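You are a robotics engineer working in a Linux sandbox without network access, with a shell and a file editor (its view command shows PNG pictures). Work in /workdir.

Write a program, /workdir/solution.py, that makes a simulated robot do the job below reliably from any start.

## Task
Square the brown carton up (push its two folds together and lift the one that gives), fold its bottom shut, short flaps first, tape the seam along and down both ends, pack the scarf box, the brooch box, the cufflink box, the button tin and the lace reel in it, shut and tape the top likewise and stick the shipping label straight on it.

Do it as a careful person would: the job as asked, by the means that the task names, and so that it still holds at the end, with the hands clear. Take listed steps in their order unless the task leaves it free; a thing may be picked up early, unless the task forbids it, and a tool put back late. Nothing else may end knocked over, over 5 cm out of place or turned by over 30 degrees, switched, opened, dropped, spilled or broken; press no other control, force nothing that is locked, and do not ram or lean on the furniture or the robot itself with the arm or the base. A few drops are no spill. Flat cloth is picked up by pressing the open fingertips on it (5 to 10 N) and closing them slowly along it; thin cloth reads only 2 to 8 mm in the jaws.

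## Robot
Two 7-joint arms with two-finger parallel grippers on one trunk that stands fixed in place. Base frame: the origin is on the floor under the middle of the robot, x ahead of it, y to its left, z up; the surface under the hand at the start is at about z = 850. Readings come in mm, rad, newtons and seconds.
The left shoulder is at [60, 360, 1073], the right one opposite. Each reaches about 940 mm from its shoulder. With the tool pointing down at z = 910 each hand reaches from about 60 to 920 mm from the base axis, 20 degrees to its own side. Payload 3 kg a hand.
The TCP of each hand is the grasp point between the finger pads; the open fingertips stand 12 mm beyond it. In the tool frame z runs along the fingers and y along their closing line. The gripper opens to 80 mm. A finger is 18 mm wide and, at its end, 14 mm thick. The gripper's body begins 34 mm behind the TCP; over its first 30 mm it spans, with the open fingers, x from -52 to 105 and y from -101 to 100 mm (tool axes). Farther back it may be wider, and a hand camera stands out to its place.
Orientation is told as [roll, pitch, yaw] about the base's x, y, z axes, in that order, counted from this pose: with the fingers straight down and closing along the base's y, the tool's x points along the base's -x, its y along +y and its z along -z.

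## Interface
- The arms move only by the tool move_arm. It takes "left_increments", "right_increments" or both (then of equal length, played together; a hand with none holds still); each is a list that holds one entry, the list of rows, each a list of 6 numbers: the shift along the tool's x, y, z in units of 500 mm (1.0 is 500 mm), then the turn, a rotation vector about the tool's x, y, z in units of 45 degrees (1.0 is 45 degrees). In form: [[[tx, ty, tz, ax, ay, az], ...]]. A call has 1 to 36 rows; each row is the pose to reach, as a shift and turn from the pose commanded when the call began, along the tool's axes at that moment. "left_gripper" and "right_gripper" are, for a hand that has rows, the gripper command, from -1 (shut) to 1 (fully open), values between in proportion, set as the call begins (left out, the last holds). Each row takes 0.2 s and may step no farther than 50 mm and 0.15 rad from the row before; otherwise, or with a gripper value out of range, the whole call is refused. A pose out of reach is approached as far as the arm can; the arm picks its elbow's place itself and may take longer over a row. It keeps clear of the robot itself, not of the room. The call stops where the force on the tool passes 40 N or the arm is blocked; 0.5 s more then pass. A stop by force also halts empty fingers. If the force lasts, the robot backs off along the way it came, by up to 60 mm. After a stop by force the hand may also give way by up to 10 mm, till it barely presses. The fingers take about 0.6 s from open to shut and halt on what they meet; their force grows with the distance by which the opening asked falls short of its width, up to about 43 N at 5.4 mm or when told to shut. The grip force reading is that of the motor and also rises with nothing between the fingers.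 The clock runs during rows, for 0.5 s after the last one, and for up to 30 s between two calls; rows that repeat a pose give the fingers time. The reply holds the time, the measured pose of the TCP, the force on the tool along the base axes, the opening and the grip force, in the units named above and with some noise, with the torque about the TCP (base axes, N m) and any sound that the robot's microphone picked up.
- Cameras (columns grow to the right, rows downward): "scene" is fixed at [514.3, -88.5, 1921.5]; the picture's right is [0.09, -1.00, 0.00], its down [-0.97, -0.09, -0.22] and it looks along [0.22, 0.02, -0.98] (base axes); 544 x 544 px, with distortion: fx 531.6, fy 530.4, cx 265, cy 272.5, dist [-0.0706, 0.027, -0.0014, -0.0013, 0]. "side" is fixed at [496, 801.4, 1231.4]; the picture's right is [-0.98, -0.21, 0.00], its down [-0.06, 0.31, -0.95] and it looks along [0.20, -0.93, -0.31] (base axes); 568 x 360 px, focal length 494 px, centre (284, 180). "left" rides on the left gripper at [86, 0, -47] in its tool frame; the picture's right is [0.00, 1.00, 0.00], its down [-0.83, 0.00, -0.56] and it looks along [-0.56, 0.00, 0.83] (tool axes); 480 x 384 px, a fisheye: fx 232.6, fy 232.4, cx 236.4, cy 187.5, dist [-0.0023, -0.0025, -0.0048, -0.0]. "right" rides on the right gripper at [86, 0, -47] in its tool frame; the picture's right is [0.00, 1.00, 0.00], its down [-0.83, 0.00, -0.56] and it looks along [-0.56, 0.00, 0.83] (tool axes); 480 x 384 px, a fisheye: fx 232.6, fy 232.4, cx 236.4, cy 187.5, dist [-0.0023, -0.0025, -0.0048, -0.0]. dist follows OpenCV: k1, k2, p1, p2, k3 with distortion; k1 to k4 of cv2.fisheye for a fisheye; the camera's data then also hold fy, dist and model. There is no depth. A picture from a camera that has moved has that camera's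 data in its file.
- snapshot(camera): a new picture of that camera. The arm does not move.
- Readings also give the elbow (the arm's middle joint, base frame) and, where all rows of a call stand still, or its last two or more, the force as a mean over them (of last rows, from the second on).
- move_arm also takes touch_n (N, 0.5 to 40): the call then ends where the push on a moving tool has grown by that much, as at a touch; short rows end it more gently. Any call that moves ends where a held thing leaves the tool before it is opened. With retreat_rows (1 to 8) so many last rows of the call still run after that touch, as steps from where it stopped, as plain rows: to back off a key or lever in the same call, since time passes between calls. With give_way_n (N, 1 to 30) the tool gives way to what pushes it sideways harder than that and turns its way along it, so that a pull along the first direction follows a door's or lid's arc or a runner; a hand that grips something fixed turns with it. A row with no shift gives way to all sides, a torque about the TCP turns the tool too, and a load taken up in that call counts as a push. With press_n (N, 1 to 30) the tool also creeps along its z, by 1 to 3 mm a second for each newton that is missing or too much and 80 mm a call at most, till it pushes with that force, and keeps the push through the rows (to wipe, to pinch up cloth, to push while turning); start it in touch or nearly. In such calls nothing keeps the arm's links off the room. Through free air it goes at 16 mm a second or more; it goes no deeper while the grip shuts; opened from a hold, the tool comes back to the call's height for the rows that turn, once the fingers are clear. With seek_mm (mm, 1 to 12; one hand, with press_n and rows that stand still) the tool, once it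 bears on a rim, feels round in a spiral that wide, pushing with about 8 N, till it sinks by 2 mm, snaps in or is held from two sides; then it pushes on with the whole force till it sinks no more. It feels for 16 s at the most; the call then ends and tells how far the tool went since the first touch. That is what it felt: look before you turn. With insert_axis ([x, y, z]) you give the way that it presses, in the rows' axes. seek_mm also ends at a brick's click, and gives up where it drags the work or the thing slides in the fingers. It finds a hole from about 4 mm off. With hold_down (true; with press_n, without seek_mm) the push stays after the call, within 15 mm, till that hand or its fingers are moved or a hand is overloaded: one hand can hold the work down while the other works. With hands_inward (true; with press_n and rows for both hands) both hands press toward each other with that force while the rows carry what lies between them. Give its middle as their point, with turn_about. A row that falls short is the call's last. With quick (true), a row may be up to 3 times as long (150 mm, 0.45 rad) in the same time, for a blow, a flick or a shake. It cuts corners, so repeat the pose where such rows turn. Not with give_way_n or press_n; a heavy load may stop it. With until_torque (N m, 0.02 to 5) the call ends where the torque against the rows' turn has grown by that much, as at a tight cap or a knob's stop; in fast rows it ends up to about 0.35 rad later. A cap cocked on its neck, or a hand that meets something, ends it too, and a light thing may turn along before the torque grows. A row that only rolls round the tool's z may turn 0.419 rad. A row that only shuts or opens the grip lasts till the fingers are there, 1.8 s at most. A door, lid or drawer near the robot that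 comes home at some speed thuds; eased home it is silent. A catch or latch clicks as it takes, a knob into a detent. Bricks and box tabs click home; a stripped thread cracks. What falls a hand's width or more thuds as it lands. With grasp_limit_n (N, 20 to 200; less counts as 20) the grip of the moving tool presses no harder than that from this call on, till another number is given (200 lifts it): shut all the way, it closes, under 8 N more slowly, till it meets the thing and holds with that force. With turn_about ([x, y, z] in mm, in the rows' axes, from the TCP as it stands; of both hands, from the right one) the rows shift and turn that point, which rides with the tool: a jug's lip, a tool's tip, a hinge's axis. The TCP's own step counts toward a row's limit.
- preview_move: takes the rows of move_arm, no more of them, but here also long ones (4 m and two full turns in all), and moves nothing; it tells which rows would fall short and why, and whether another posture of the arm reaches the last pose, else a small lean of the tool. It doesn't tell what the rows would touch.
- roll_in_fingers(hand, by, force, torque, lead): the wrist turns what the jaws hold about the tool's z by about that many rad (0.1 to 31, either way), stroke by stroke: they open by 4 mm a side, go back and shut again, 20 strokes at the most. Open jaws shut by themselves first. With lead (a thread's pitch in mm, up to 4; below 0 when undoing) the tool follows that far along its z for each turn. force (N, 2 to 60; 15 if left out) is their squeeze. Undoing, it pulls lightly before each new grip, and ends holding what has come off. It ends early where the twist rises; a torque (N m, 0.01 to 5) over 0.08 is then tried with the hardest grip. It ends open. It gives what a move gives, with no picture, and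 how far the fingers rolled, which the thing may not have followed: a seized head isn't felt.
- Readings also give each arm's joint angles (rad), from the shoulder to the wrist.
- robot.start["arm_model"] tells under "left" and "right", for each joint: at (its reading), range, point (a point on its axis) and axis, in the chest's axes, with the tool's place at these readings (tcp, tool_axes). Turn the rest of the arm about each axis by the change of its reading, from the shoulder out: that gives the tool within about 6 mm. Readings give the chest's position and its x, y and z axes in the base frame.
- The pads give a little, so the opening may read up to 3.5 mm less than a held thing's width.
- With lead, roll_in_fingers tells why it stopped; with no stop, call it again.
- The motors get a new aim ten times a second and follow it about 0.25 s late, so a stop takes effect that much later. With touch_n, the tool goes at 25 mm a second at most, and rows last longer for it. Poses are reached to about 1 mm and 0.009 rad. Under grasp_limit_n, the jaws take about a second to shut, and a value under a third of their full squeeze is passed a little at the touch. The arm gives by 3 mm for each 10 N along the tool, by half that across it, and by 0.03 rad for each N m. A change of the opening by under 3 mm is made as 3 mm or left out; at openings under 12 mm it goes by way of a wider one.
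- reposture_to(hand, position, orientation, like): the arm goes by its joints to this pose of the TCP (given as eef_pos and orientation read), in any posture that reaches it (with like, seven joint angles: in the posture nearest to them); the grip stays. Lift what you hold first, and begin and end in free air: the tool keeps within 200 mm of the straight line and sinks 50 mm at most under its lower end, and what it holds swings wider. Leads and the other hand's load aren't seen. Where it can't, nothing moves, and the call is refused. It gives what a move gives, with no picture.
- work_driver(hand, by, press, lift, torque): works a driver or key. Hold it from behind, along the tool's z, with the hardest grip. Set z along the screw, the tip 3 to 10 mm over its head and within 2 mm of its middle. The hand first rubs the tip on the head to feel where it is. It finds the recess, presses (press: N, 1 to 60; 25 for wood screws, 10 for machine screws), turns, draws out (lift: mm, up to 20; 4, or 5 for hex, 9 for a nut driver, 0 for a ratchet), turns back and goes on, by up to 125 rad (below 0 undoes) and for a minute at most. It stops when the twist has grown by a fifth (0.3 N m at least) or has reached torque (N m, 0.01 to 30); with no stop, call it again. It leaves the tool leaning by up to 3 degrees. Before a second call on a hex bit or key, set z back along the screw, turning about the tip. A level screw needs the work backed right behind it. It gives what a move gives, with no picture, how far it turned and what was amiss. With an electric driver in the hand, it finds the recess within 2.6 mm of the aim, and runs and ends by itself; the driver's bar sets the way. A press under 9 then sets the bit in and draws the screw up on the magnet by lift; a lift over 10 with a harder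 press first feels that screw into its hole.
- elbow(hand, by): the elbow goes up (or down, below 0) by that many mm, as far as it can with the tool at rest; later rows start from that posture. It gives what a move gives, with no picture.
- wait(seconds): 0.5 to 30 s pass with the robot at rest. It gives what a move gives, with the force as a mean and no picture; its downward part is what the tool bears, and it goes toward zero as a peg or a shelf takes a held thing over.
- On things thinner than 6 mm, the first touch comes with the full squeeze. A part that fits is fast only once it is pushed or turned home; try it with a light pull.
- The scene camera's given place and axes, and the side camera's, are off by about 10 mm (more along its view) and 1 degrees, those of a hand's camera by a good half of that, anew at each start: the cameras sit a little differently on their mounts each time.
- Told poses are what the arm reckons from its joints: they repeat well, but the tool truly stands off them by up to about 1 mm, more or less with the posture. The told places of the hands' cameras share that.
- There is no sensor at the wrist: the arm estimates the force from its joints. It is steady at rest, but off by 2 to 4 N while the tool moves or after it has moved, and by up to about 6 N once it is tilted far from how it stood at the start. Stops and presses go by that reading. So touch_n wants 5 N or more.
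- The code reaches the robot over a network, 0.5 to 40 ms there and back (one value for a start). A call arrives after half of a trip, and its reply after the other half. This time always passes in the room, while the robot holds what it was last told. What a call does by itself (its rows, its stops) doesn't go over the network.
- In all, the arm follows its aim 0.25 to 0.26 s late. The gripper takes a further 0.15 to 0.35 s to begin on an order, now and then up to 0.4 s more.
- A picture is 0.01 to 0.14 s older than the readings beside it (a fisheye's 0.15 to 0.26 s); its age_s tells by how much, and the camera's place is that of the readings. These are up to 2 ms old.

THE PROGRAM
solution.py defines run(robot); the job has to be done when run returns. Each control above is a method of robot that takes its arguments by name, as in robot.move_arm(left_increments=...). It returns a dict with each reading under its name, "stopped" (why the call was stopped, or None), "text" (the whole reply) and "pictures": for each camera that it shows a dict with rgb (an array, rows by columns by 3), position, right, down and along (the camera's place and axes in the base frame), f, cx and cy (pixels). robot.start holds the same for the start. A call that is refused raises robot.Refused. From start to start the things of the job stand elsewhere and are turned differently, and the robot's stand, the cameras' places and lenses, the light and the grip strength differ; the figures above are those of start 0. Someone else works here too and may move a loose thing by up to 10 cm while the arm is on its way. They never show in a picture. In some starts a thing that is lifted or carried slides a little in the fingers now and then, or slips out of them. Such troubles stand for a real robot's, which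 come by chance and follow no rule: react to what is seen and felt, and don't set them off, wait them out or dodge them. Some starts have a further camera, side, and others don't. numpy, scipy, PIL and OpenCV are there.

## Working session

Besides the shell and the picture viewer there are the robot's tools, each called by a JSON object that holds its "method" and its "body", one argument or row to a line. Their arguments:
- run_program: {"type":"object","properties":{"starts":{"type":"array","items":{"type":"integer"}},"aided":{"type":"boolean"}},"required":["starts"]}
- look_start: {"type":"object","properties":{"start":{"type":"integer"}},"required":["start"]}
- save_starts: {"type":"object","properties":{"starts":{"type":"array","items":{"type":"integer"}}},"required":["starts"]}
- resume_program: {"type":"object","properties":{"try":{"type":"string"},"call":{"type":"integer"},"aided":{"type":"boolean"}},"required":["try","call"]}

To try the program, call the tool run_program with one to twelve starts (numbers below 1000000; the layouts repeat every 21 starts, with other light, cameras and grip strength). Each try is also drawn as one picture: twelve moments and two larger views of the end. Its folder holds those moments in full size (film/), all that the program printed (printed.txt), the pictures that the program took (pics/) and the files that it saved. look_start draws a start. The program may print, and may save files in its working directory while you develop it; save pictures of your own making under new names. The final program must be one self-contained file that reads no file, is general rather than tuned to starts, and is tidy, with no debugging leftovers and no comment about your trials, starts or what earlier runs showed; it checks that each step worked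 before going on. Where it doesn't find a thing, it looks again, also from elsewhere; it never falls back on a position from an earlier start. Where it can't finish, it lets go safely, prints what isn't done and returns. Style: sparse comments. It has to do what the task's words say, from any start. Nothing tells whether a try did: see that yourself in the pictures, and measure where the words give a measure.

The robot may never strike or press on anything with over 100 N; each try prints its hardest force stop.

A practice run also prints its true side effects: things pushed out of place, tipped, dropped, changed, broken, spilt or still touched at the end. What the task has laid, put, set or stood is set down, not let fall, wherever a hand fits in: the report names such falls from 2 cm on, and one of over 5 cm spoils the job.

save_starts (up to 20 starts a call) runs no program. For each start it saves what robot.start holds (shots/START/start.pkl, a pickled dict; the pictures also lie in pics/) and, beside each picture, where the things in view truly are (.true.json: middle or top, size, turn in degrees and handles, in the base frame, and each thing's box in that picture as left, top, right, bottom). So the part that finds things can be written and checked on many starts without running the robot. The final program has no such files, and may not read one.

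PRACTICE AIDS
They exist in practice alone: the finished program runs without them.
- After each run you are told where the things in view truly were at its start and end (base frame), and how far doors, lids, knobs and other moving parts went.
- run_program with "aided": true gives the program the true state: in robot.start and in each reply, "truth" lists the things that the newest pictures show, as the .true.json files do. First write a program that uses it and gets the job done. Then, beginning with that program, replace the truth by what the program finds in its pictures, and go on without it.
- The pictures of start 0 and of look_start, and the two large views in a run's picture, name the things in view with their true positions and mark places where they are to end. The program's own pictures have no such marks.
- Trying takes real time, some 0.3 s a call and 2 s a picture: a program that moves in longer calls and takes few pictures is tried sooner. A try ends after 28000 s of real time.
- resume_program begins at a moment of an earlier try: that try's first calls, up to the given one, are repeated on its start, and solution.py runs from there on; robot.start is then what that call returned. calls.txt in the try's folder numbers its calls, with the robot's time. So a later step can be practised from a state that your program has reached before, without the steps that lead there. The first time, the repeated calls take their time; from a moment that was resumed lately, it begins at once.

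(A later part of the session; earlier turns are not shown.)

```bash
cd /workdir && ls && ls src exp runs | head -100 && cat src/a_base.py
```

```text
__pycache__
build.sh
dev.py
dry.py
exp
last.sh
mont.py
pics
runs
shots
solution.py
src
start0
t1.py
up.py
v
exp:
e1.py
e10.py
e11.py
e12.py
e13.py
e14.py
e15.py
e2.py
e3.py
e4.py
e5.py
e6.py
e7.py
e8.py
e9.py

runs:
003_start0
004_start0
005_start2
006_start2
007_start2
008_start2
009_start2
010_start2
011_start2
012_start2
013_start2
014_start2
015_start2
016_start2
017_start2
018_start2
019_start2
020_start2
021_start2
022_start2
023_start2
024_start2
025_start2
026_start2
027_start2
028_start2
029_start2
030_start2
031_start2
032_start2
033_start2
034_start2
035_start2
036_start2
037_start2
038_start2

src:
a_base.py
b_kin.py
c_cam.py
dbg.py
m_steps.py
z_model.txt
import math

import cv2
import numpy as np
from scipy.optimize import least_squares
from scipy.spatial.transform import Rotation, Slerp

X, Y, Z = np.eye(3)
DOWN = np.diag([-1.0, 1.0, -1.0])
HANDS = ("left", "right")


class Failed(Exception):
    pass


def vec(*a):
    return np.array(a, float)


def unit(v):
    return np.asarray(v, float) / np.linalg.norm(v)


def rot(axis, deg):
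    return Rotation.from_rotvec(unit(axis) * math.radians(deg)).as_matrix()


def rotvec(R):
    return Rotation.from_matrix(R).as_rotvec()


def wrap(deg, period=360.0):
    return (deg + period / 2) % period - period / 2


def pose(p=(0, 0, 0), R=np.eye(3)):
    T = np.eye(4)
    T[:3, :3], T[:3, 3] = R, p
    return T


def inv(T):
    return pose(-T[:3, :3].T @ T[:3, 3], T[:3, :3].T)


def apply(T, pts):
    return np.asarray(pts, float) @ T[:3, :3].T + T[:3, 3]


def shifted(T, d):
    return pose(T[:3, 3] + d, T[:3, :3])


def aim(z, x):
    """Tool axes with the fingers along z and the camera side towards x."""
    z = unit(z)
    x = unit(x - np.dot(x, z) * z)
    return np.column_stack([x, np.cross(z, x), z])


def turned(T, point, axis, deg):
    R = rot(axis, deg)
    return pose(point - R @ point, R) @ T


def blend(A, B, t):
    R = A[:3, :3] @ Rotation.from_rotvec(t * rotvec(A[:3, :3].T @ B[:3, :3])).as_matrix()
    return pose(A[:3, 3] + t * (B[:3, 3] - A[:3, 3]), R)


def gap(A, B):
    return np.linalg.norm(A[:3, 3] - B[:3, 3]), np.linalg.norm(rotvec(A[:3, :3].T @ B[:3, :3]))


class Arms:
    """Moves both hands through poses given in the base frame."""

    def __init__(self, robot):
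        self.robot = robot
        self.last = robot.start
        self.cmd = {h: self.at(h) for h in HANDS}
        self.chain = {h: Chain(robot.start, h) for h in HANDS}

    def at(self, hand):
        R = Rotation.from_euler("xyz", self.last[hand + "_orientation"]).as_matrix()
        return pose(self.last[hand + "_eef_pos"], R @ DOWN)

    def force(self, hand):
        return np.array(self.last[hand + "_force"])

    def width(self, hand):
        return self.last[hand + "_grip_width"]

    def joints(self, hand):
        return np.array(self.last[hand + "_joint angles"])

    def sync(self, *hands):
        for h in hands or HANDS:
            self.cmd[h] = self.at(h)

    def play(self, rows, grips=None, **options):
        args = dict(options)
        for h, poses in rows.items():
            back = inv(self.cmd[h])
            steps = [back @ T for T in poses]
            args[h + "_increments"] = [[[*map(float, S[:3, 3] / 500), *map(float, rotvec(S[:3, :3]) / (math.pi / 4))]
                                        for S in steps]]
            if grips and grips.get(h) is not None:
                args[h + "_gripper"] = float(np.clip(grips[h] / 40 - 1, -1, 1))
        self.last = self.robot.move_arm(**args)
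        short = [h for h in rows if h + " hand out of reach" in self.last["text"]]
        for h, poses in rows.items():
            self.cmd[h] = self.at(h) if self.last["stopped"] or h in short else poses[-1]
        if short:
            raise Failed(next(line for line in self.last["text"].split("\n") if "out of reach" in line))
        return self.last["stopped"]

    def move(self, left=None, right=None, step=40.0, turn=0.13, grips=None, hold=0, **options):
        """Goes through the given poses; returns why it stopped, or None."""
        ways = {h: [w] if isinstance(w, np.ndarray) else list(w)
                for h, w in zip(HANDS, (left, right)) if w is not None}
        count = max(map(len, ways.values()))
        ways = {h: [self.cmd[h]] + w + w[-1:] * (count - len(w)) for h, w in ways.items()}
        rows = {h: [] for h in ways}
        for i in range(count):
            gaps = [gap(w[i], w[i + 1]) for w in ways.values()]
            n = max(1, *(math.ceil(max(d / step, a / turn) - 1e-6) for d, a in gaps))
            for h, w in ways.items():
                rows[h] += [blend(w[i], w[i + 1], (k + 1) / n) for k in range(n)]
        rows = {h: r + r[-1:] * hold for h, r in rows.items()}
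        total = len(next(iter(rows.values())))
        for i in range(0, total, 36):
            stop = self.play({h: r[i:i + 36] for h, r in rows.items()}, grips if i == 0 else None, **options)
            if stop:
                return stop
        return None

    def go(self, hand, way, grip=None, **options):
        return self.move(**{hand: way}, grips={hand: grip}, **options)

    def grip(self, hand, width, **options):
        self.go(hand, self.cmd[hand], grip=width, hold=3, **options)
        return self.width(hand)

    def reposture(self, hand, T, like=None):
        angles = Rotation.from_matrix(T[:3, :3] @ DOWN).as_euler("xyz")
        args = {} if like is None else {"like": [float(q) for q in like]}
        self.last = self.robot.reposture_to(hand=hand, position=T[:3, 3].tolist(), orientation=angles.tolist(), **args)
        self.sync(hand)

    def ready(self, hand, T):
        """Rises clear of the table and takes the pose with the elbow out."""
        if self.cmd[hand][2, 3] < 1150:
            here = self.cmd[hand][:3, 3]
            back = min(0, 620 - here[0])
            self.go(hand, [shifted(self.cmd[hand], vec(back * k, 0, (1160 - here[2]) * h)) for k, h in ((0.3, 0.6), (1, 1))])
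        self.reposture(hand, T, self.chain[hand].elbow_out(T))

    def look(self, camera):
        return self.robot.snapshot(camera=camera)["pictures"][camera]
```

```bash
cd /workdir && cat src/m_steps.py && cat src/dbg.py && cat exp/e14.py
```

```text
# The carton, in mm. Its creases lie at the inner faces of the card.
LONG, SHORT, CARD, FLAP = 220.0, 150.0, 3.5, 75.0
WALL, SUNK = 101.4, 4.1
RIM_UP, RIM_DOWN = CARD + WALL, FLAP + WALL
TIP = vec(0, 0, 12)


def sin(deg):
    return math.sin(math.radians(deg))


def cos(deg):
    return math.cos(math.radians(deg))


def leaning(point, out, tilt, camera=1, corner=TIP):
    """A hand leaning towards `out`, its camera on that side (1) or opposite (-1), `corner` at the point."""
    R = aim(-Z * cos(tilt) - out * sin(tilt), camera * (out * cos(tilt) - Z * sin(tilt)))
    return pose(point - R @ corner, R)


def slide_flat(A, now, goal):
    hand = pose(vec(100, 0, 22), aim(-Z, -Y))
    A.go("right", shifted(now @ hand, 40 * Z), grip=80)
    A.go("right", shifted(now @ hand, 12 * Z))
    A.go("right", shifted(now @ hand, -10 * Z), step=4, touch_n=6)
    hand[2, 3] += A.at("right")[2, 3] - (now @ hand)[2, 3] - 3
    A.go("right", [now @ hand, goal @ hand], step=8, turn=0.03, hold=1)
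    A.go("right", shifted(goal @ hand, 60 * Z))


def square_up(A, F):
    o, u = F[:3, 3], F[:3, 0]

    def left(s, h):
        return leaning(o + s * u + h * Z, -u, 7, 1, vec(-9, 0, 12))

    def right(s, h, tilt=20):
        return leaning(o + s * u + h * Z, u, tilt, -1, vec(9, 0, 12))

    A.move(left(-122, 70), right(272, 70), grips={"left": 0, "right": 0})
    A.move(left(-118, 3.3), right(268, 8.2), step=10, hold=1)
    A.move(left(-106, 3.3), right(248, 8.2), step=2, hold=2)
    tell(A, "in")
    A.go("right", [right(98 + 150 * cos(a) + a / 5, 3 + 150 * sin(a)) for a in (6, 12, 20)], step=3)
    tell(A, "20"); tt(A)
    angles = (30, 45, 60, 75, 90, 106)
    lefts = [left(-110 - max(0, 36 - 59 * cos(a) / sin(a)), 12 if a > 70 else 4) for a in angles]
    rights = [right(110 + 146 * cos(a), CARD + 146 * sin(a), min(40, a)) for a in angles]
    A.move(lefts, rights, step=6, turn=0.06, hold=4)
    tell(A, "top"); tt(A)
    A.move(lefts[:1:-1], rights[:1:-1], step=8)
    A.move([left(-115, 12), left(-135, 40), left(-150, 200)], [right(215, 140, 40), right(250, 170, 40), right(280, 240)], step=15)


def stand_up(A, F, shear, B):
    """Takes the lying tube by its upper bottom flap and stands it with that flap on the left."""
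    u, v = F[:3, 0], F[:3, 1]
    hinge = apply(F, vec(SHORT * cos(shear), -WALL / 2, 1.5 * CARD + SHORT * sin(shear)))
    T = pose(hinge - 60 * v, aim(v, -u))
    A.go("left", shifted(A.cmd["left"], vec(-120, 0, 100)), grip=76)
    A.reposture("left", shifted(T, 220 * Z - 70 * v), like=[1.6, 0.7, -0.7, 1.9, -1.8, 0.9, 1.1])
    tell(A, "reposture", ["left"]); say(A)
    A.go("left", [shifted(T, -70 * v), T], step=25, hold=1)
    A.grip("left", 0)
    tell(A, "grip", ["left"]); tt(A); say(A)
    end = B @ pose(vec(0, (SHORT + CARD) / 2, RIM_DOWN + 60), DOWN)
    yaw = math.degrees(rotvec(end[:3, :3] @ (rot(-u, 90) @ T[:3, :3]).T)[2])
    way = [shifted(T, 60 * Z), shifted(T, 120 * Z)]
    for t in np.linspace(0, 1, 9)[1:]:
        R = rot(Z, yaw * t**1.5) @ rot(-u, 90 * min(1, 1.3 * t)) @ T[:3, :3]
        p = T[:3, 3] + t * (end - T)[:3, 3]
        way.append(pose(vec(p[0], p[1], B[2, 3] + np.interp(t, (0, 0.25, 0.7, 1), (270, 330, 310, 265))), R))
    A.go("left", way + [shifted(end, 15 * Z)], step=25, turn=0.11)
    tell(A, "turned", ["left"]); tt(A); say(A)
    A.go("left", end, step=6, hold=1)
    tell(A, "down", ["left"]); tt(A)


def on_flap(B, rim, out, angle, radius, along=0.0):
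    """Point and normal on the outside of the flap on the side `out` (carton axes), folded inwards by the angle."""
    hinge = out * vec(LONG, SHORT, 0) / 2 + (rim - SUNK * abs(out[0])) * Z + along * np.cross(Z, out)
    normal = out * cos(angle) + Z * sin(angle)
    return apply(B, hinge + radius * (Z * cos(angle) - out * sin(angle)) + CARD * normal), B[:3, :3] @ normal


def pushing(B, rim, out, angle, radius, R, along=0.0):
    """Fingertips with axes R rolling on a flap without slip; the jaws are shut if they close across the crease."""
    across = B[:3, :3] @ out @ R
    k = int(abs(across[1]) > abs(across[0]))
    corner = -(9, 14)[k] * np.sign(on_flap(B, rim, out, angle, 0)[1] @ R[:, k])
    point = on_flap(B, rim, out, angle, radius - corner * np.sign(across[k]), along)[0]
    return pose(point - R @ (TIP + corner * np.eye(3)[k]), R)


def flap_grip(B, rim, side, x, angle, shear=90.0, radius=60.0, pitch=0.0):
    hinge = vec(x, SHORT / 2, rim) + (side < 0) * vec(-SHORT * cos(shear), -SHORT * sin(shear), 0)
    return B @ turned(pose(hinge + vec(0, side * CARD / 2, radius), rot(Y, -pitch) @ DOWN), hinge, X, side * angle)


def splay(A, B, rim, xs):
    def both(angle, radius=60.0):
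        return [flap_grip(B, rim, side, x, angle, radius=radius) for side, x in zip((1, -1), xs)]

    A.move(*zip(*[both(a) for a in (-30, -45, -58, -68)]), turn=0.08, hold=3)
    tell(A, "splayed"); tt(A)
    A.move(*zip(*[both(a) for a in (-52, -36)]), turn=0.08)
    A.move(*both(-36), grips={"left": 40, "right": 40}, hold=3)
    A.move(*both(-36, 120), step=15)
    tell(A, "let go"); tt(A)


def release(A, hand, B, rim, x):
    side = 1 if hand == "left" else -1
    A.go(hand, [flap_grip(B, rim, side, x, a) for a in (-45, -36)], turn=0.08)
    A.grip(hand, 40)
    A.go(hand, flap_grip(B, rim, side, x - 25, -36, radius=105), step=15)


def take_flaps(A, B, rim, xs, shear=90.0):
    grips = [flap_grip(B, rim, side, x, 0, shear) for side, x in zip((1, -1), xs)]
    for hand, side, T in zip(HANDS, (1, -1), grips):
        A.ready(hand, pose(vec(*(T[:2, 3] + side * 70 * B[:2, 1] - 30 * B[:2, 0]), 1170), T[:3, :3]))
    A.move(*[shifted(T, 45 * Z) for T in grips], grips={"left": 60, "right": 76})
    A.move(*grips, step=15, hold=1)
    A.move(*grips, grips={"left": 0, "right": 0}, hold=3)
    tell(A, "both"); tt(A); say(A)


def set_square(A, B, goal):
    x = -45
    A.grip("left", 50)
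    A.go("left", shifted(A.cmd["left"], 50 * Z))
    take_flaps(A, B, RIM_DOWN, (0, x), 54)
    plan = [(-15, 54), (-30, 54)] + [(-30, a) for a in (65, 80, 95, 110, 125, 138)]
    A.move(*zip(*[(flap_grip(B, RIM_DOWN, 1, 0, f), flap_grip(B, RIM_DOWN, -1, x, f, a)) for f, a in plan]), step=12, turn=0.08, hold=3)
    tell(A, "sheared"); tt(A)
    A.go("right", [flap_grip(B, RIM_DOWN, -1, x, -30, a) for a in (125, 110, 100, 90)], step=12)
    tell(A, "square"); tt(A)
    frames = [shifted(B, 6 * Z), shifted(blend(B, goal, 0.5), 6 * Z), shifted(goal, 6 * Z), goal]
    A.move(*[[flap_grip(T, RIM_DOWN, side, x, -30) for T in frames] for side, x in ((1, 0), (-1, x))], step=15, turn=0.08)
    tell(A, "turned"); tt(A)
    splay(A, goal, RIM_DOWN, (0, x))


def sideways(B, pitch, lean=0.0):
    """Axes of the right hand with its jaws along the seam and its camera to the right."""
    return B[:3, :3] @ rot(X, -lean) @ aim(vec(sin(pitch), 0, -cos(pitch)), -Y)


def sink(A, hand, goal, way):
    """Lowers the hand to the goal. A flap that catches on the rim is worked in by drawing it along `way`."""
    drawn, stuck = 0.0, 0
    for _ in range(30):
        height = A.at(hand)[2, 3] - goal[2, 3]
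        if height < 2.5:
            return drawn
        caught = A.at(hand)[2, 3] - A.cmd[hand][2, 3] > 3.5
        drawn += 4 * caught * (1 if stuck < 4 or stuck > 11 else -1)
        A.go(hand, shifted(goal, drawn * way + max(0, height - 6) * Z), step=4)
        stuck += caught and A.at(hand)[2, 3] - goal[2, 3] > height - 0.8
        tell(A, f"sink {drawn} {height:.1f}", [hand]); tt(A)
    raise Failed("a short flap catches on the rim")


def fold_short(A, B, rim, out):
    pitch, radius, first, along = (28, 52, -15, 0) if out[0] > 0 else (42, 54, -25, 18)

    def push(angle, lift=0):
        return shifted(pushing(B, rim, out, angle, radius, sideways(B, pitch), along), lift * Z)

    start = push(first, B[2, 3] + rim + 100 - push(first)[2, 3])
    A.go("right", [shifted(A.cmd["right"], (start - A.cmd["right"])[2, 3] * Z), shifted(start, -40 * B[:3, 1]), start], grip=0)
    tell(A, "above"); say(A)
    A.go("right", push(first), step=15)
    A.go("right", [push(a) for a in (0, 15, 30, 45, 60, 75)], step=5); tell(A, 75); tt(A)
    radius -= sink(A, "right", push(96), B[:3, :3] @ out)
    A.go("right", [push(105), push(118)], step=4, hold=1); tell(A, 118); tt(A)
    A.go("right", [push(90), push(65), push(50, 20)], step=8)
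    tell(A, "off"); tt(A)


def corner(B, rim, angle, back=0.0):
    return flap_grip(B, rim, 1, -102 - back, angle, pitch=50)


def fold_flaps(A, B, rim):
    ahead, side = B[:3, 0], B[:3, 1]

    def top(x, y, z):
        return apply(B, vec(x, y, rim + z))

    def press(z, pitch=0):
        return pose(top(5, -58, z + 12), sideways(B, pitch, 7))

    def push(angle, lift=0):
        return shifted(pushing(B, rim, -Y, angle, 55, sideways(B, 0, -45), 40), lift * Z)

    def astride(angle, lift=0):
        point = on_flap(B, rim, Y, angle, 52, 85)[0] - 23 * side + lift * Z
        return leaning(point, -ahead, 45, corner=vec(9, 0, 12))

    A.go("left", [flap_grip(B, rim, 1, 0, a) for a in (-45, -22)], turn=0.08)
    fold_short(A, B, rim, -X)
    A.go("right", [shifted(A.cmd["right"], 40 * Z), pose(top(20, -110, 110), sideways(B, 20))])
    A.grip("left", 40)
    A.go("left", [flap_grip(B, rim, 1, -96, -18, pitch=25), corner(B, rim, -18)], step=15)
    A.grip("left", 0); tell(A, "corner"); say(A); tt(A)
    A.go("left", corner(B, rim, -2), turn=0.08)
    fold_short(A, B, rim, X)
    A.go("right", [press(75, 15), press(55)], grip=80)
    A.go("right", press(16), step=5); tell(A, "touch"); tt(A)
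    sink(A, "right", press(-5), ahead)
    A.go("left", corner(B, rim, 20), turn=0.08); tell(A, 20); tt(A)
    A.go("left", corner(B, rim, 42), turn=0.08); tell(A, 42); tt(A); say(A)
    A.go("right", [press(80), pose(top(30, -150, 100), sideways(B, 0, -15)), push(-58, 40)], step=25)
    tell(A, "out"); tt(A)
    A.go("right", push(-58), step=20)
    for a in (-30, 0, 25, 50, 75, 93):
        A.go("right", push(a), step=6, hold=1); tell(A, a); tt(A)
    see(A, "side")
    A.go("left", corner(B, rim, 18), turn=0.08)
    A.grip("left", 46)
    A.go("left", astride(14), step=10); tell(A, "astride"); tt(A)
    for a in (30, 50, 75, 94):
        A.go("left", astride(a), step=6, hold=1); tell(A, a); tt(A)
    A.go("right", [push(93, 20), shifted(push(93, 110), -100 * side)], step=20); tell(A, "held"); tt(A)


import pickle, time
np.set_printoptions(precision=1, suppress=True, linewidth=200)
_n = [0]
_log = open("log.txt", "w", buffering=1)
_print = print


def print(*a):
    _print(*a, file=_log)


def cam_pose(target, dist, az, el, roll=0):
    d = vec(math.cos(math.radians(el))*math.cos(math.radians(az)), math.cos(math.radians(el))*math.sin(math.radians(az)), -math.sin(math.radians(el)))
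    c = target - d*dist
    h = vec(math.cos(math.radians(az)), math.sin(math.radians(az)), 0)
    side = rot(d, roll) @ np.cross(Z, h)
    z = rot(side, 34.1) @ d
    R = aim(z, rot(side, 90) @ z)
    return pose(c - R @ vec(86, 0, -47), R)


def keep(A, camera, name=None):
    r = A.robot.snapshot(camera=camera)
    pic = r["pictures"][camera]
    _n[0] += 1
    name = f"p{_n[0]:02d}_{name or camera}"
    A.truth = r.get("truth")
    pickle.dump({"pic": pic, "truth": r.get("truth"), "state": {k: v for k, v in A.last.items() if k != "pictures"}}, open(name + ".pkl", "wb"))
    cv2.imwrite(name + ".png", pic["rgb"][:, :, ::-1])
    return pic


def truth(A):
    return {t["name"].replace("brown carton", "c").replace("bottom", "b").replace("top", "t").replace(" flap", ""): t for t in (A.last.get("truth") or [])}


def tell(A, tag="", hands=HANDS):
    s = f"[{tag}] t={A.last['clock']:.1f}" + (f" STOP={A.last['stopped'][11:70]}" if A.last['stopped'] else "")
    for h in hands:
        d = A.at(h)[:3, 3] - A.cmd[h][:3, 3]
        s += f" | {h[0]} {A.at(h)[:3, 3].round().astype(int)} e{np.linalg.norm(d):.1f}/{gap(A.at(h), A.cmd[h])[1]:.2f} F{A.force(h)} w{A.width(h):.1f}"
    for line in A.last["text"].split("\n"):
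        if not line.startswith(("stops so far", "clock", "left_", "right_", "chest", "right joints", "left joints", "stopped")): s += " // " + line
    print(s)


def say(A):
    print(A.joints("left"), A.joints("right"))


def gun_truth(A):
    for t in A.last.get("truth") or []:
        if "tape" in t["name"]: print("    ", t["name"], *[t.get(k) for k in ("centre", "yaw", "tilt", "foot_top_z", "handles")])


def true_front(A):
    """Front wall frame (u, v, w) and shear angle."""
    T = truth(A)
    W = [v["now"] if "back" not in k else 180 - v["now"] for k, v in T.items() if k.endswith("wall") and "now" in v]
    a = W[0] if W else 90.0
    e = vec(math.cos(math.radians(a)), 0, math.sin(math.radians(a))); n = vec(e[2], 0, -e[0]); h = vec(0, 0, 1.75)
    M, P = [], []
    def add(k, f, m):
        if k in T and f in T[k]: M.append(m); P.append(T[k][f])
    add("c", "centre", vec(0, 0, 0)); add("c inside", "top", vec(0, -44, 76.75))
    add("c right wall", "pivot", 110*X + h); add("c back wall", "pivot", 110*X + h + 150*e); add("c left wall", "pivot", -110*X + h + 150*e)
    for s, k in ((1, "t"), (-1, "b")):
        add("c front " + k, "pivot", s*50.7*Y); add("c back " + k, "pivot", s*50.7*Y + 2*h + 150*e)
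        add("c right " + k, "pivot", s*46.6*Y + 110*X + h + 75*e + 1.75*n); add("c left " + k, "pivot", s*46.6*Y - 110*X + h + 75*e - 1.75*n)
    if len(M) < 3: return None, a
    M, P = np.array(M), np.array(P, float)
    R = Rotation.align_vectors(P - P.mean(0), M - M.mean(0))[0].as_matrix()
    return pose(P.mean(0) - R @ M.mean(0), R), a


def true_box(A):
    F, a = true_front(A)
    if F is None: return None
    return pose(apply(F, vec(75*math.cos(math.radians(a)), 0, 1.75 + 75*math.sin(math.radians(a)))), F[:3, :3] @ np.column_stack([X, -Z, Y]))


def tt(A, tag=""):
    T = truth(A); B = true_box(A)
    s = f"      {tag} wall={true_front(A)[1]:.0f}"
    for e in "bt":
        s += f" {e}[" + " ".join(f"{n[0].upper()}{T[f'c {n} {e}']['now']:.0f}" if f"c {n} {e}" in T else "-" for n in ("left", "right", "front", "back")) + "]"
    if B is not None: s += f" at {B[:3,3]} yaw {math.degrees(math.atan2(B[1,0],B[0,0])):.1f} v{(B[:3,2]*100).round().astype(int)}"
    print(s)


def see(A, cam="scene"):
    keep(A, cam); A.last = A.robot.wait(seconds=0.5); tt(A, "see")


def box(A):
    T = true_box(A)
    yaw = wrap(math.degrees(math.atan2(T[1, 0], T[0, 0])), 180)
    return pose(vec(*T[:2, 3], 850), rot(Z, yaw))


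def flat(A):
    F0 = true_front(A)[0]
    return pose(vec(*F0[:2, 3], 850), rot(Z, math.degrees(math.atan2(F0[1, 0], F0[0, 0]))))


def run(robot):
    if "arm_model" not in robot.start:
        robot.start["arm_model"] = MODEL
    A = Arms(robot)
    try:
        main(A)
    except (Failed, robot.Refused) as e:
        import traceback
        print("FAILED", [f"{f.name}:{f.lineno}" for f in traceback.extract_tb(e.__traceback__)][1:-1], str(e)[:400])
        tell(A, "fail"); print(A.joints("left"), A.joints("right"))
        see(A)


def main(A):
    B, rim = pose(vec(700, -40, 850), rot(Z, -20)), RIM_DOWN
    release(A, "right", B, rim, -45); tt(A)
    fold_flaps(A, B, rim); see(A)
```

```bash
cd /workdir && cat src/b_kin.py src/c_cam.py && cat dev.py dry.py t1.py && cat build.sh last.sh
```

```text
class Chain:
    """Kinematics of one arm in the base frame."""

    def __init__(self, start, hand):
        model = start["arm_model"][hand]
        chest = pose(start["chest position"], np.array(start["chest axes"]).T)
        self.zero = np.array(model["at"])
        self.low, self.high = np.array(model["range"]).T
        self.low[3] = max(self.low[3], 0.47)
        self.points = apply(chest, model["point"])
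        self.axes = np.array([chest[:3, :3] @ unit(a) for a in model["axis"]])
        axes = Rotation.from_matrix(np.array(model["tool_axes"]).T).as_matrix()
        self.tool = chest @ pose(model["tcp"], axes)

    def forward(self, q):
        T, points, axes = np.eye(4), [], []
        for p, a, angle in zip(self.points, self.axes, q - self.zero):
            points.append(apply(T, p))
            axes.append(T[:3, :3] @ a)
            R = cv2.Rodrigues(a * angle)[0]
            T = T @ pose(p - R @ p, R)
        return T @ self.tool, np.array(points), np.array(axes)

    def solve(self, goal, q, margin=0.05, rounds=60, held=()):
        """Joint angles near q for a pose, and how far (mm) they miss it."""
        q = np.array(q, float)
        low, high = self.low + margin, self.high - margin
        for _ in range(rounds):
            T, points, axes = self.forward(q)
            error = np.r_[goal[:3, 3] - T[:3, 3], 300 * cv2.Rodrigues(goal[:3, :3] @ T[:3, :3].T)[0].ravel()]
            miss = np.linalg.norm(error)
            if miss < 0.3:
                break
            J = np.vstack([np.cross(axes, T[:3, 3] - points).T, 300 * axes.T])
            J[:, list(held)] = 0
            for _ in range(2):
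                dq = J.T @ np.linalg.solve(J @ J.T + 100 * np.eye(6), error)
                J[:, ((q <= low) & (dq < 0)) | ((q >= high) & (dq > 0))] = 0
            q = np.clip(q + dq * min(1, 0.3 / (np.abs(dq).max() + 1e-9)), low, high)
        return q, miss

    def elbow_out(self, goal):
        tries = [self.solve(goal, (0, 0.3, 0.3, 1.8, 0, 1.2, roll), held=[0]) for roll in (-0.8, -2.8, 1.2)]
        return min(tries, key=lambda t: round(t[1] / 5))[0]


def camera_axes(pic):
    return Rotation.from_matrix(np.column_stack([pic["right"], pic["down"], pic["along"]])).as_matrix()


def project(pic, pts):
    """Pixels of base-frame points."""
    c = (np.asarray(pts, float) - pic["position"]) @ camera_axes(pic)
    x, y, z = c[..., 0], c[..., 1], c[..., 2]
    k = pic.get("dist", np.zeros(5))
    if pic.get("model") == "fisheye":
        r = np.hypot(x, y) + 1e-9
        t = np.minimum(np.arctan2(r, z), 1.45)
        s = t * (1 + k[0] * t**2 + k[1] * t**4 + k[2] * t**6 + k[3] * t**8) / r
        u, v = x * s, y * s
    else:
        z = np.maximum(z, 1)
        x, y = np.clip(x / z, -1.2, 1.2), np.clip(y / z, -1.2, 1.2)
        r = x * x + y * y
        s = 1 + k[0] * r + k[1] * r**2 + k[4] * r**3
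        u = x * s + 2 * k[2] * x * y + k[3] * (r + 2 * x * x)
        v = y * s + k[2] * (r + 2 * y * y) + 2 * k[3] * x * y
    return np.stack([pic["cx"] + pic["f"] * u, pic["cy"] + pic.get("fy", pic["f"]) * v], -1)


def rays(pic, px):
    """Unit base-frame directions through pixels."""
    px = np.asarray(px, float)
    K = np.array([[pic["f"], 0, pic["cx"]], [0, pic.get("fy", pic["f"]), pic["cy"]], [0, 0, 1]])
    k = np.asarray(pic.get("dist", np.zeros(5)), float)
    undo = cv2.fisheye.undistortPoints if pic.get("model") == "fisheye" else cv2.undistortPoints
    n = undo(px.reshape(-1, 1, 2), K, k).reshape(-1, 2)
    d = np.column_stack([n, np.ones(len(n))]) @ camera_axes(pic).T
    return (d / np.linalg.norm(d, axis=1, keepdims=True)).reshape(*px.shape[:-1], 3)


def on_level(pic, px, z):
    d = rays(pic, px)
    return pic["position"] + d * ((z - pic["position"][2]) / d[..., 2:])


def sample(pic, pts, image=None):
    px = project(pic, pts).astype(np.float32)
    return cv2.remap(pic["rgb"] if image is None else image, px[..., 0], px[..., 1], cv2.INTER_LINEAR)


def plan_view(pic, T, xs, ys, image=None):
    """The picture laid onto the plane z = 0 of the frame T; rows follow ys, columns xs."""
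    gx, gy = np.meshgrid(xs, ys)
    return sample(pic, apply(T, np.stack([gx, gy, 0 * gx], -1)), image)
import glob,pickle,json,sys
for _f in sorted(glob.glob('/workdir/src/[a-z]_*.py')): exec(compile(open(_f).read(),_f,'exec'))
np.set_printoptions(precision=2, suppress=True, linewidth=200)
def start(i): return pickle.load(open(f'/workdir/shots/{i}/start.pkl','rb'))
def true(i):
    T={}
    for f in glob.glob(f'/workdir/shots/{i}/pics/*.true.json'):
        for t in json.load(open(f))['things']: T[t['name']]=t
    return T
S0=start(0)
CH={h:Chain(S0,h) for h in HANDS}
def load(f): return pickle.load(open(f,'rb'))
def iks(h,T,n=30,seed=0):
    rng=np.random.default_rng(seed);c=CH[h];out=[]
    for k in range(n):
        q0=c.zero if k==0 else rng.uniform(c.low,c.high)
        q,e=c.solve(T,q0,rounds=100)
        if e<1: out.append(q)
    return out
def pk(f): return load(f)['pic']
def tri(obs):
    A=np.zeros((3,3));b=np.zeros(3);L=[]
    for pic,px in obs:
        d=rays(pic,np.array(px,float));M=np.eye(3)-np.outer(d,d);A+=M;b+=M@pic['position'];L.append((M,pic['position']))
    p=np.linalg.solve(A,b)
    return p,[round(float(np.linalg.norm(M@(p-c))),1) for M,c in L]
def gridded(pic,T,xs,ys,k=4,step=10):
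    X_=np.arange(xs[0],xs[1],1/k);Y_=np.arange(ys[1],ys[0],-1/k)
    im=plan_view(pic,T,X_,Y_)[:,:,::-1].copy()
    ov=im.copy()
    for x in range(int(np.ceil(xs[0]/step)*step),xs[1],step):
        c=int((x-xs[0])*k);cv2.line(ov,(c,0),(c,im.shape[0]),(255,255,0),1)
    for y in range(int(np.ceil(ys[0]/step)*step),ys[1],step):
        c=int((ys[1]-y)*k);cv2.line(ov,(0,c),(im.shape[1],c),(255,255,0),1)
    im=cv2.addWeighted(im,.75,ov,.25,0)
    for x in range(int(np.ceil(xs[0]/step/2)*step*2),xs[1],step*2): cv2.putText(im,str(x),(int((x-xs[0])*k)-12,im.shape[0]-4),0,.4,(0,255,255),1)
    for y in range(int(np.ceil(ys[0]/step/2)*step*2),ys[1],step*2): cv2.putText(im,str(y),(0,int((ys[1]-y)*k)+4),0,.4,(0,255,255),1)
    return im
from mont import mont
for _c in CH.values(): _c.low[3]=0.47
def track(h,path,q,margin=0.05):
    out=[];worst=0
    for T in path:
        q,e=CH[h].solve(T,q,margin);out.append(q);worst=max(worst,e)
    return np.array(out),worst
def dense(way,step=25,turn=0.15):
    out=[way[0]]
    for a,b in zip(way,way[1:]):
        d,t=gap(a,b);n=max(1,int(max(d/step,t/turn))+1);out+=[blend(a,b,(k+1)/n) for k in range(n)]
    return out
def elbow(h,q): return CH[h].forward(q)[1][3]
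def families(h,way,n=40,zmin=1200):
    P=dense(way);res=[]
    for q in iks(h,P[0],n):
        Q,w=track(h,P,q)
        ez=min(elbow(h,x)[2] for x in Q[::4])
        if ez<zmin: continue
        m=np.minimum(Q-CH[h].low,CH[h].high-Q).min(0)
        res.append((w>1,-m.min(),w,Q[0],Q[-1],m.argmin()+1,elbow(h,Q[0])))
    res.sort(key=lambda r:r[:2])
    for r in res[:4]: print(h,'miss %.0f margin %.2f j%d'%(r[2],-r[1],r[5]),r[3],r[4],r[6].round())
def best(h,way,n=12,zmin=1050,q0=None):
    P=dense(way);res=[]
    for q in (iks(h,P[0],n) if q0 is None else [np.array(q0,float)]):
        Q,w=track(h,P,q)
        ez=min(elbow(h,x)[2] for x in Q[::4])
        if ez<zmin and q0 is None: continue
        m=np.minimum(Q-CH[h].low,CH[h].high-Q).min(0)
        res.append((w>1,-m.min(),w,Q[0],Q[-1],m.argmin()+1,np.abs(np.diff(Q,axis=0)).max()))
    res.sort(key=lambda r:r[:2])
    if not res: return 'none'
    r=res[0];return 'miss %3.0f margin %.2f j%d maxdq %.2f '%(r[2],-r[1],r[5],r[6])+str(r[3].round(1))+str(r[4].round(1))
"""exec after dev.py: a kinematics-only robot."""
import traceback
def hand_boxes(w):
    return [((-20,20),(-100,100),(-100,-34)),((-52,-30),(-17,17),(-82,-42)),((76,110),(-17,17),(-80,-45)),((-42,42),(-42,42),(-230,-105)),
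            ((-9,9),(w/2,w/2+14),(-34,12)),((-9,9),(-w/2-14,-w/2),(-34,12))]
def box_pts(b):
    g=[np.linspace(lo,hi,max(2,int((hi-lo)/12)+1)) for lo,hi in b]
    return np.stack(np.meshgrid(*g),-1).reshape(-1,3)
def box_dist(b,P):
    b=np.array(b,float); d=np.maximum(b[:,0]-P,P-b[:,1])
    return (np.linalg.norm(np.maximum(d,0),axis=1)+np.minimum(d.max(1),0)).min()
PARTS=["bar","black","cam","wrist","f1","f2"]
def hands_gap(Tl,wl,Tr,wr):
    M=inv(Tl)@Tr
    if np.linalg.norm(M[:3,3])>330: return (99,"")
    return min((box_dist(a,apply(M,box_pts(b))),PARTS[i]+"/"+PARTS[j]) for i,a in enumerate(hand_boxes(wl)) for j,b in enumerate(hand_boxes(wr)))
class Fake:
    class Refused(Exception): pass
    near = 22
    def __init__(s, q=None):
        s.q = {h: np.array(S0[h+"_joint angles"]) if not q else np.array(q[i], float) for i, h in enumerate(HANDS)}
        s.T = {h: CH[h].forward(s.q[h])[0] for h in HANDS}
        s.w = {h: 80.0 for h in HANDS}; s.clock = 0; s.calls = 0
        s.start = dict(S0); s.start.update(s.reply())
    def reply(s):
        r = {"clock": s.clock, "stopped": None, "text": ""}
        for h in HANDS:
            r[h+"_eef_pos"] = s.T[h][:3,3].tolist(); r[h+"_orientation"] = Rotation.from_matrix(s.T[h][:3,:3] @ DOWN).as_euler("xyz").tolist()
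            r[h+"_force"] = [0,0,0]; r[h+"_torque"] = [0,0,0]; r[h+"_grip_width"] = s.w[h]; r[h+"_joint angles"] = s.q[h].tolist()
        return r
    def where(s):
        return [f"{f.name}:{f.line[:60]}" for f in traceback.extract_stack() if f.filename.endswith('.py') and 'a_base' not in f.filename and 'dry' not in f.filename][-1]
    def move_arm(s, **k):
        s.calls += 1
        path = {h: [s.T[h]] for h in HANDS}
        for h in HANDS:
            if h+"_increments" not in k: continue
            T0 = s.T[h]; worst = 0; q4 = 9; lim = (9, 0)
            rows = k[h+"_increments"][0]
            for r in rows:
                s.T[h] = T0 @ pose(np.array(r[:3])*500, Rotation.from_rotvec(np.array(r[3:])*math.pi/4).as_matrix())
                path[h].append(s.T[h])
                s.q[h], e = CH[h].solve(s.T[h], s.q[h], margin=0.02); worst = max(worst, e); q4 = min(q4, s.q[h][3])
                m = np.minimum(s.q[h]-CH[h].low, CH[h].high-s.q[h]); m[3] = 9; lim = min(lim, (m.min(), m.argmin()+1))
            if h+"_gripper" in k: s.w[h] = max(3.4, 40*(k[h+"_gripper"]+1))
            if worst > 2 or q4 < 0.62 or lim[0] < 0.06: print(f"  !! {h} miss {worst:.0f} q4 {q4:.2f} j{lim[1]} {lim[0]:.2f}", s.T[h][:3,3].round(), s.q[h].round(1), s.where())
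        n = len(rows)
        g = min(hands_gap(path["left"][min(i, len(path["left"])-1)], s.w["left"], path["right"][min(i, len(path["right"])-1)], s.w["right"]) for i in range(n, 0, -2))
        if g[0] < s.near: print(f"  ~~ hands {g[0]:.0f} {g[1]}", s.where())
        s.clock += 0.2*len(rows)+0.5
        return s.reply()
    def reposture_to(s, hand, position, orientation, like=None):
        s.T[hand] = pose(position, Rotation.from_euler("xyz", orientation).as_matrix() @ DOWN)
        s.q[hand], e = CH[hand].solve(s.T[hand], like if like is not None else s.q[hand], rounds=200)
        if e > 2: print("  !! reposture", hand, round(e), s.where())
        s.clock += 3
        return s.reply()
    def wait(s, seconds): s.clock += seconds; return s.reply()
def tell(*a, **k): pass
tt = see = keep = gun_truth = tell
def say(*a): pass
exec(open('dev.py').read()); exec(open('dry.py').read())
for c in ((700,-40),(655,-60)):
  for rim in (RIM_DOWN,RIM_UP):
    print(c,rim)
    B=pose(vec(*c,850),rot(Z,-20)); A=Arms(Fake())
    take_flaps(A,B,rim,(0,-45))
    A.go("right",[flap_grip(B, rim, -1, -45, a) for a in (-30,-45,-58,-68)])
    release(A,"right",B,rim,-45); fold_flaps(A,B,rim); Fake.near=0
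#!/bin/bash
cd /workdir; cat src/[a-z]_*.py src/dbg.py src/z_model.txt "$@" > solution.py; python3 -m py_compile solution.py
#!/bin/bash
cd /workdir; R=$(ls -d runs/*/ | tail -1); echo $R; cut -c1-${1:-220} $R/log.txt; grep -A12 Traceback $R/printed.txt
```

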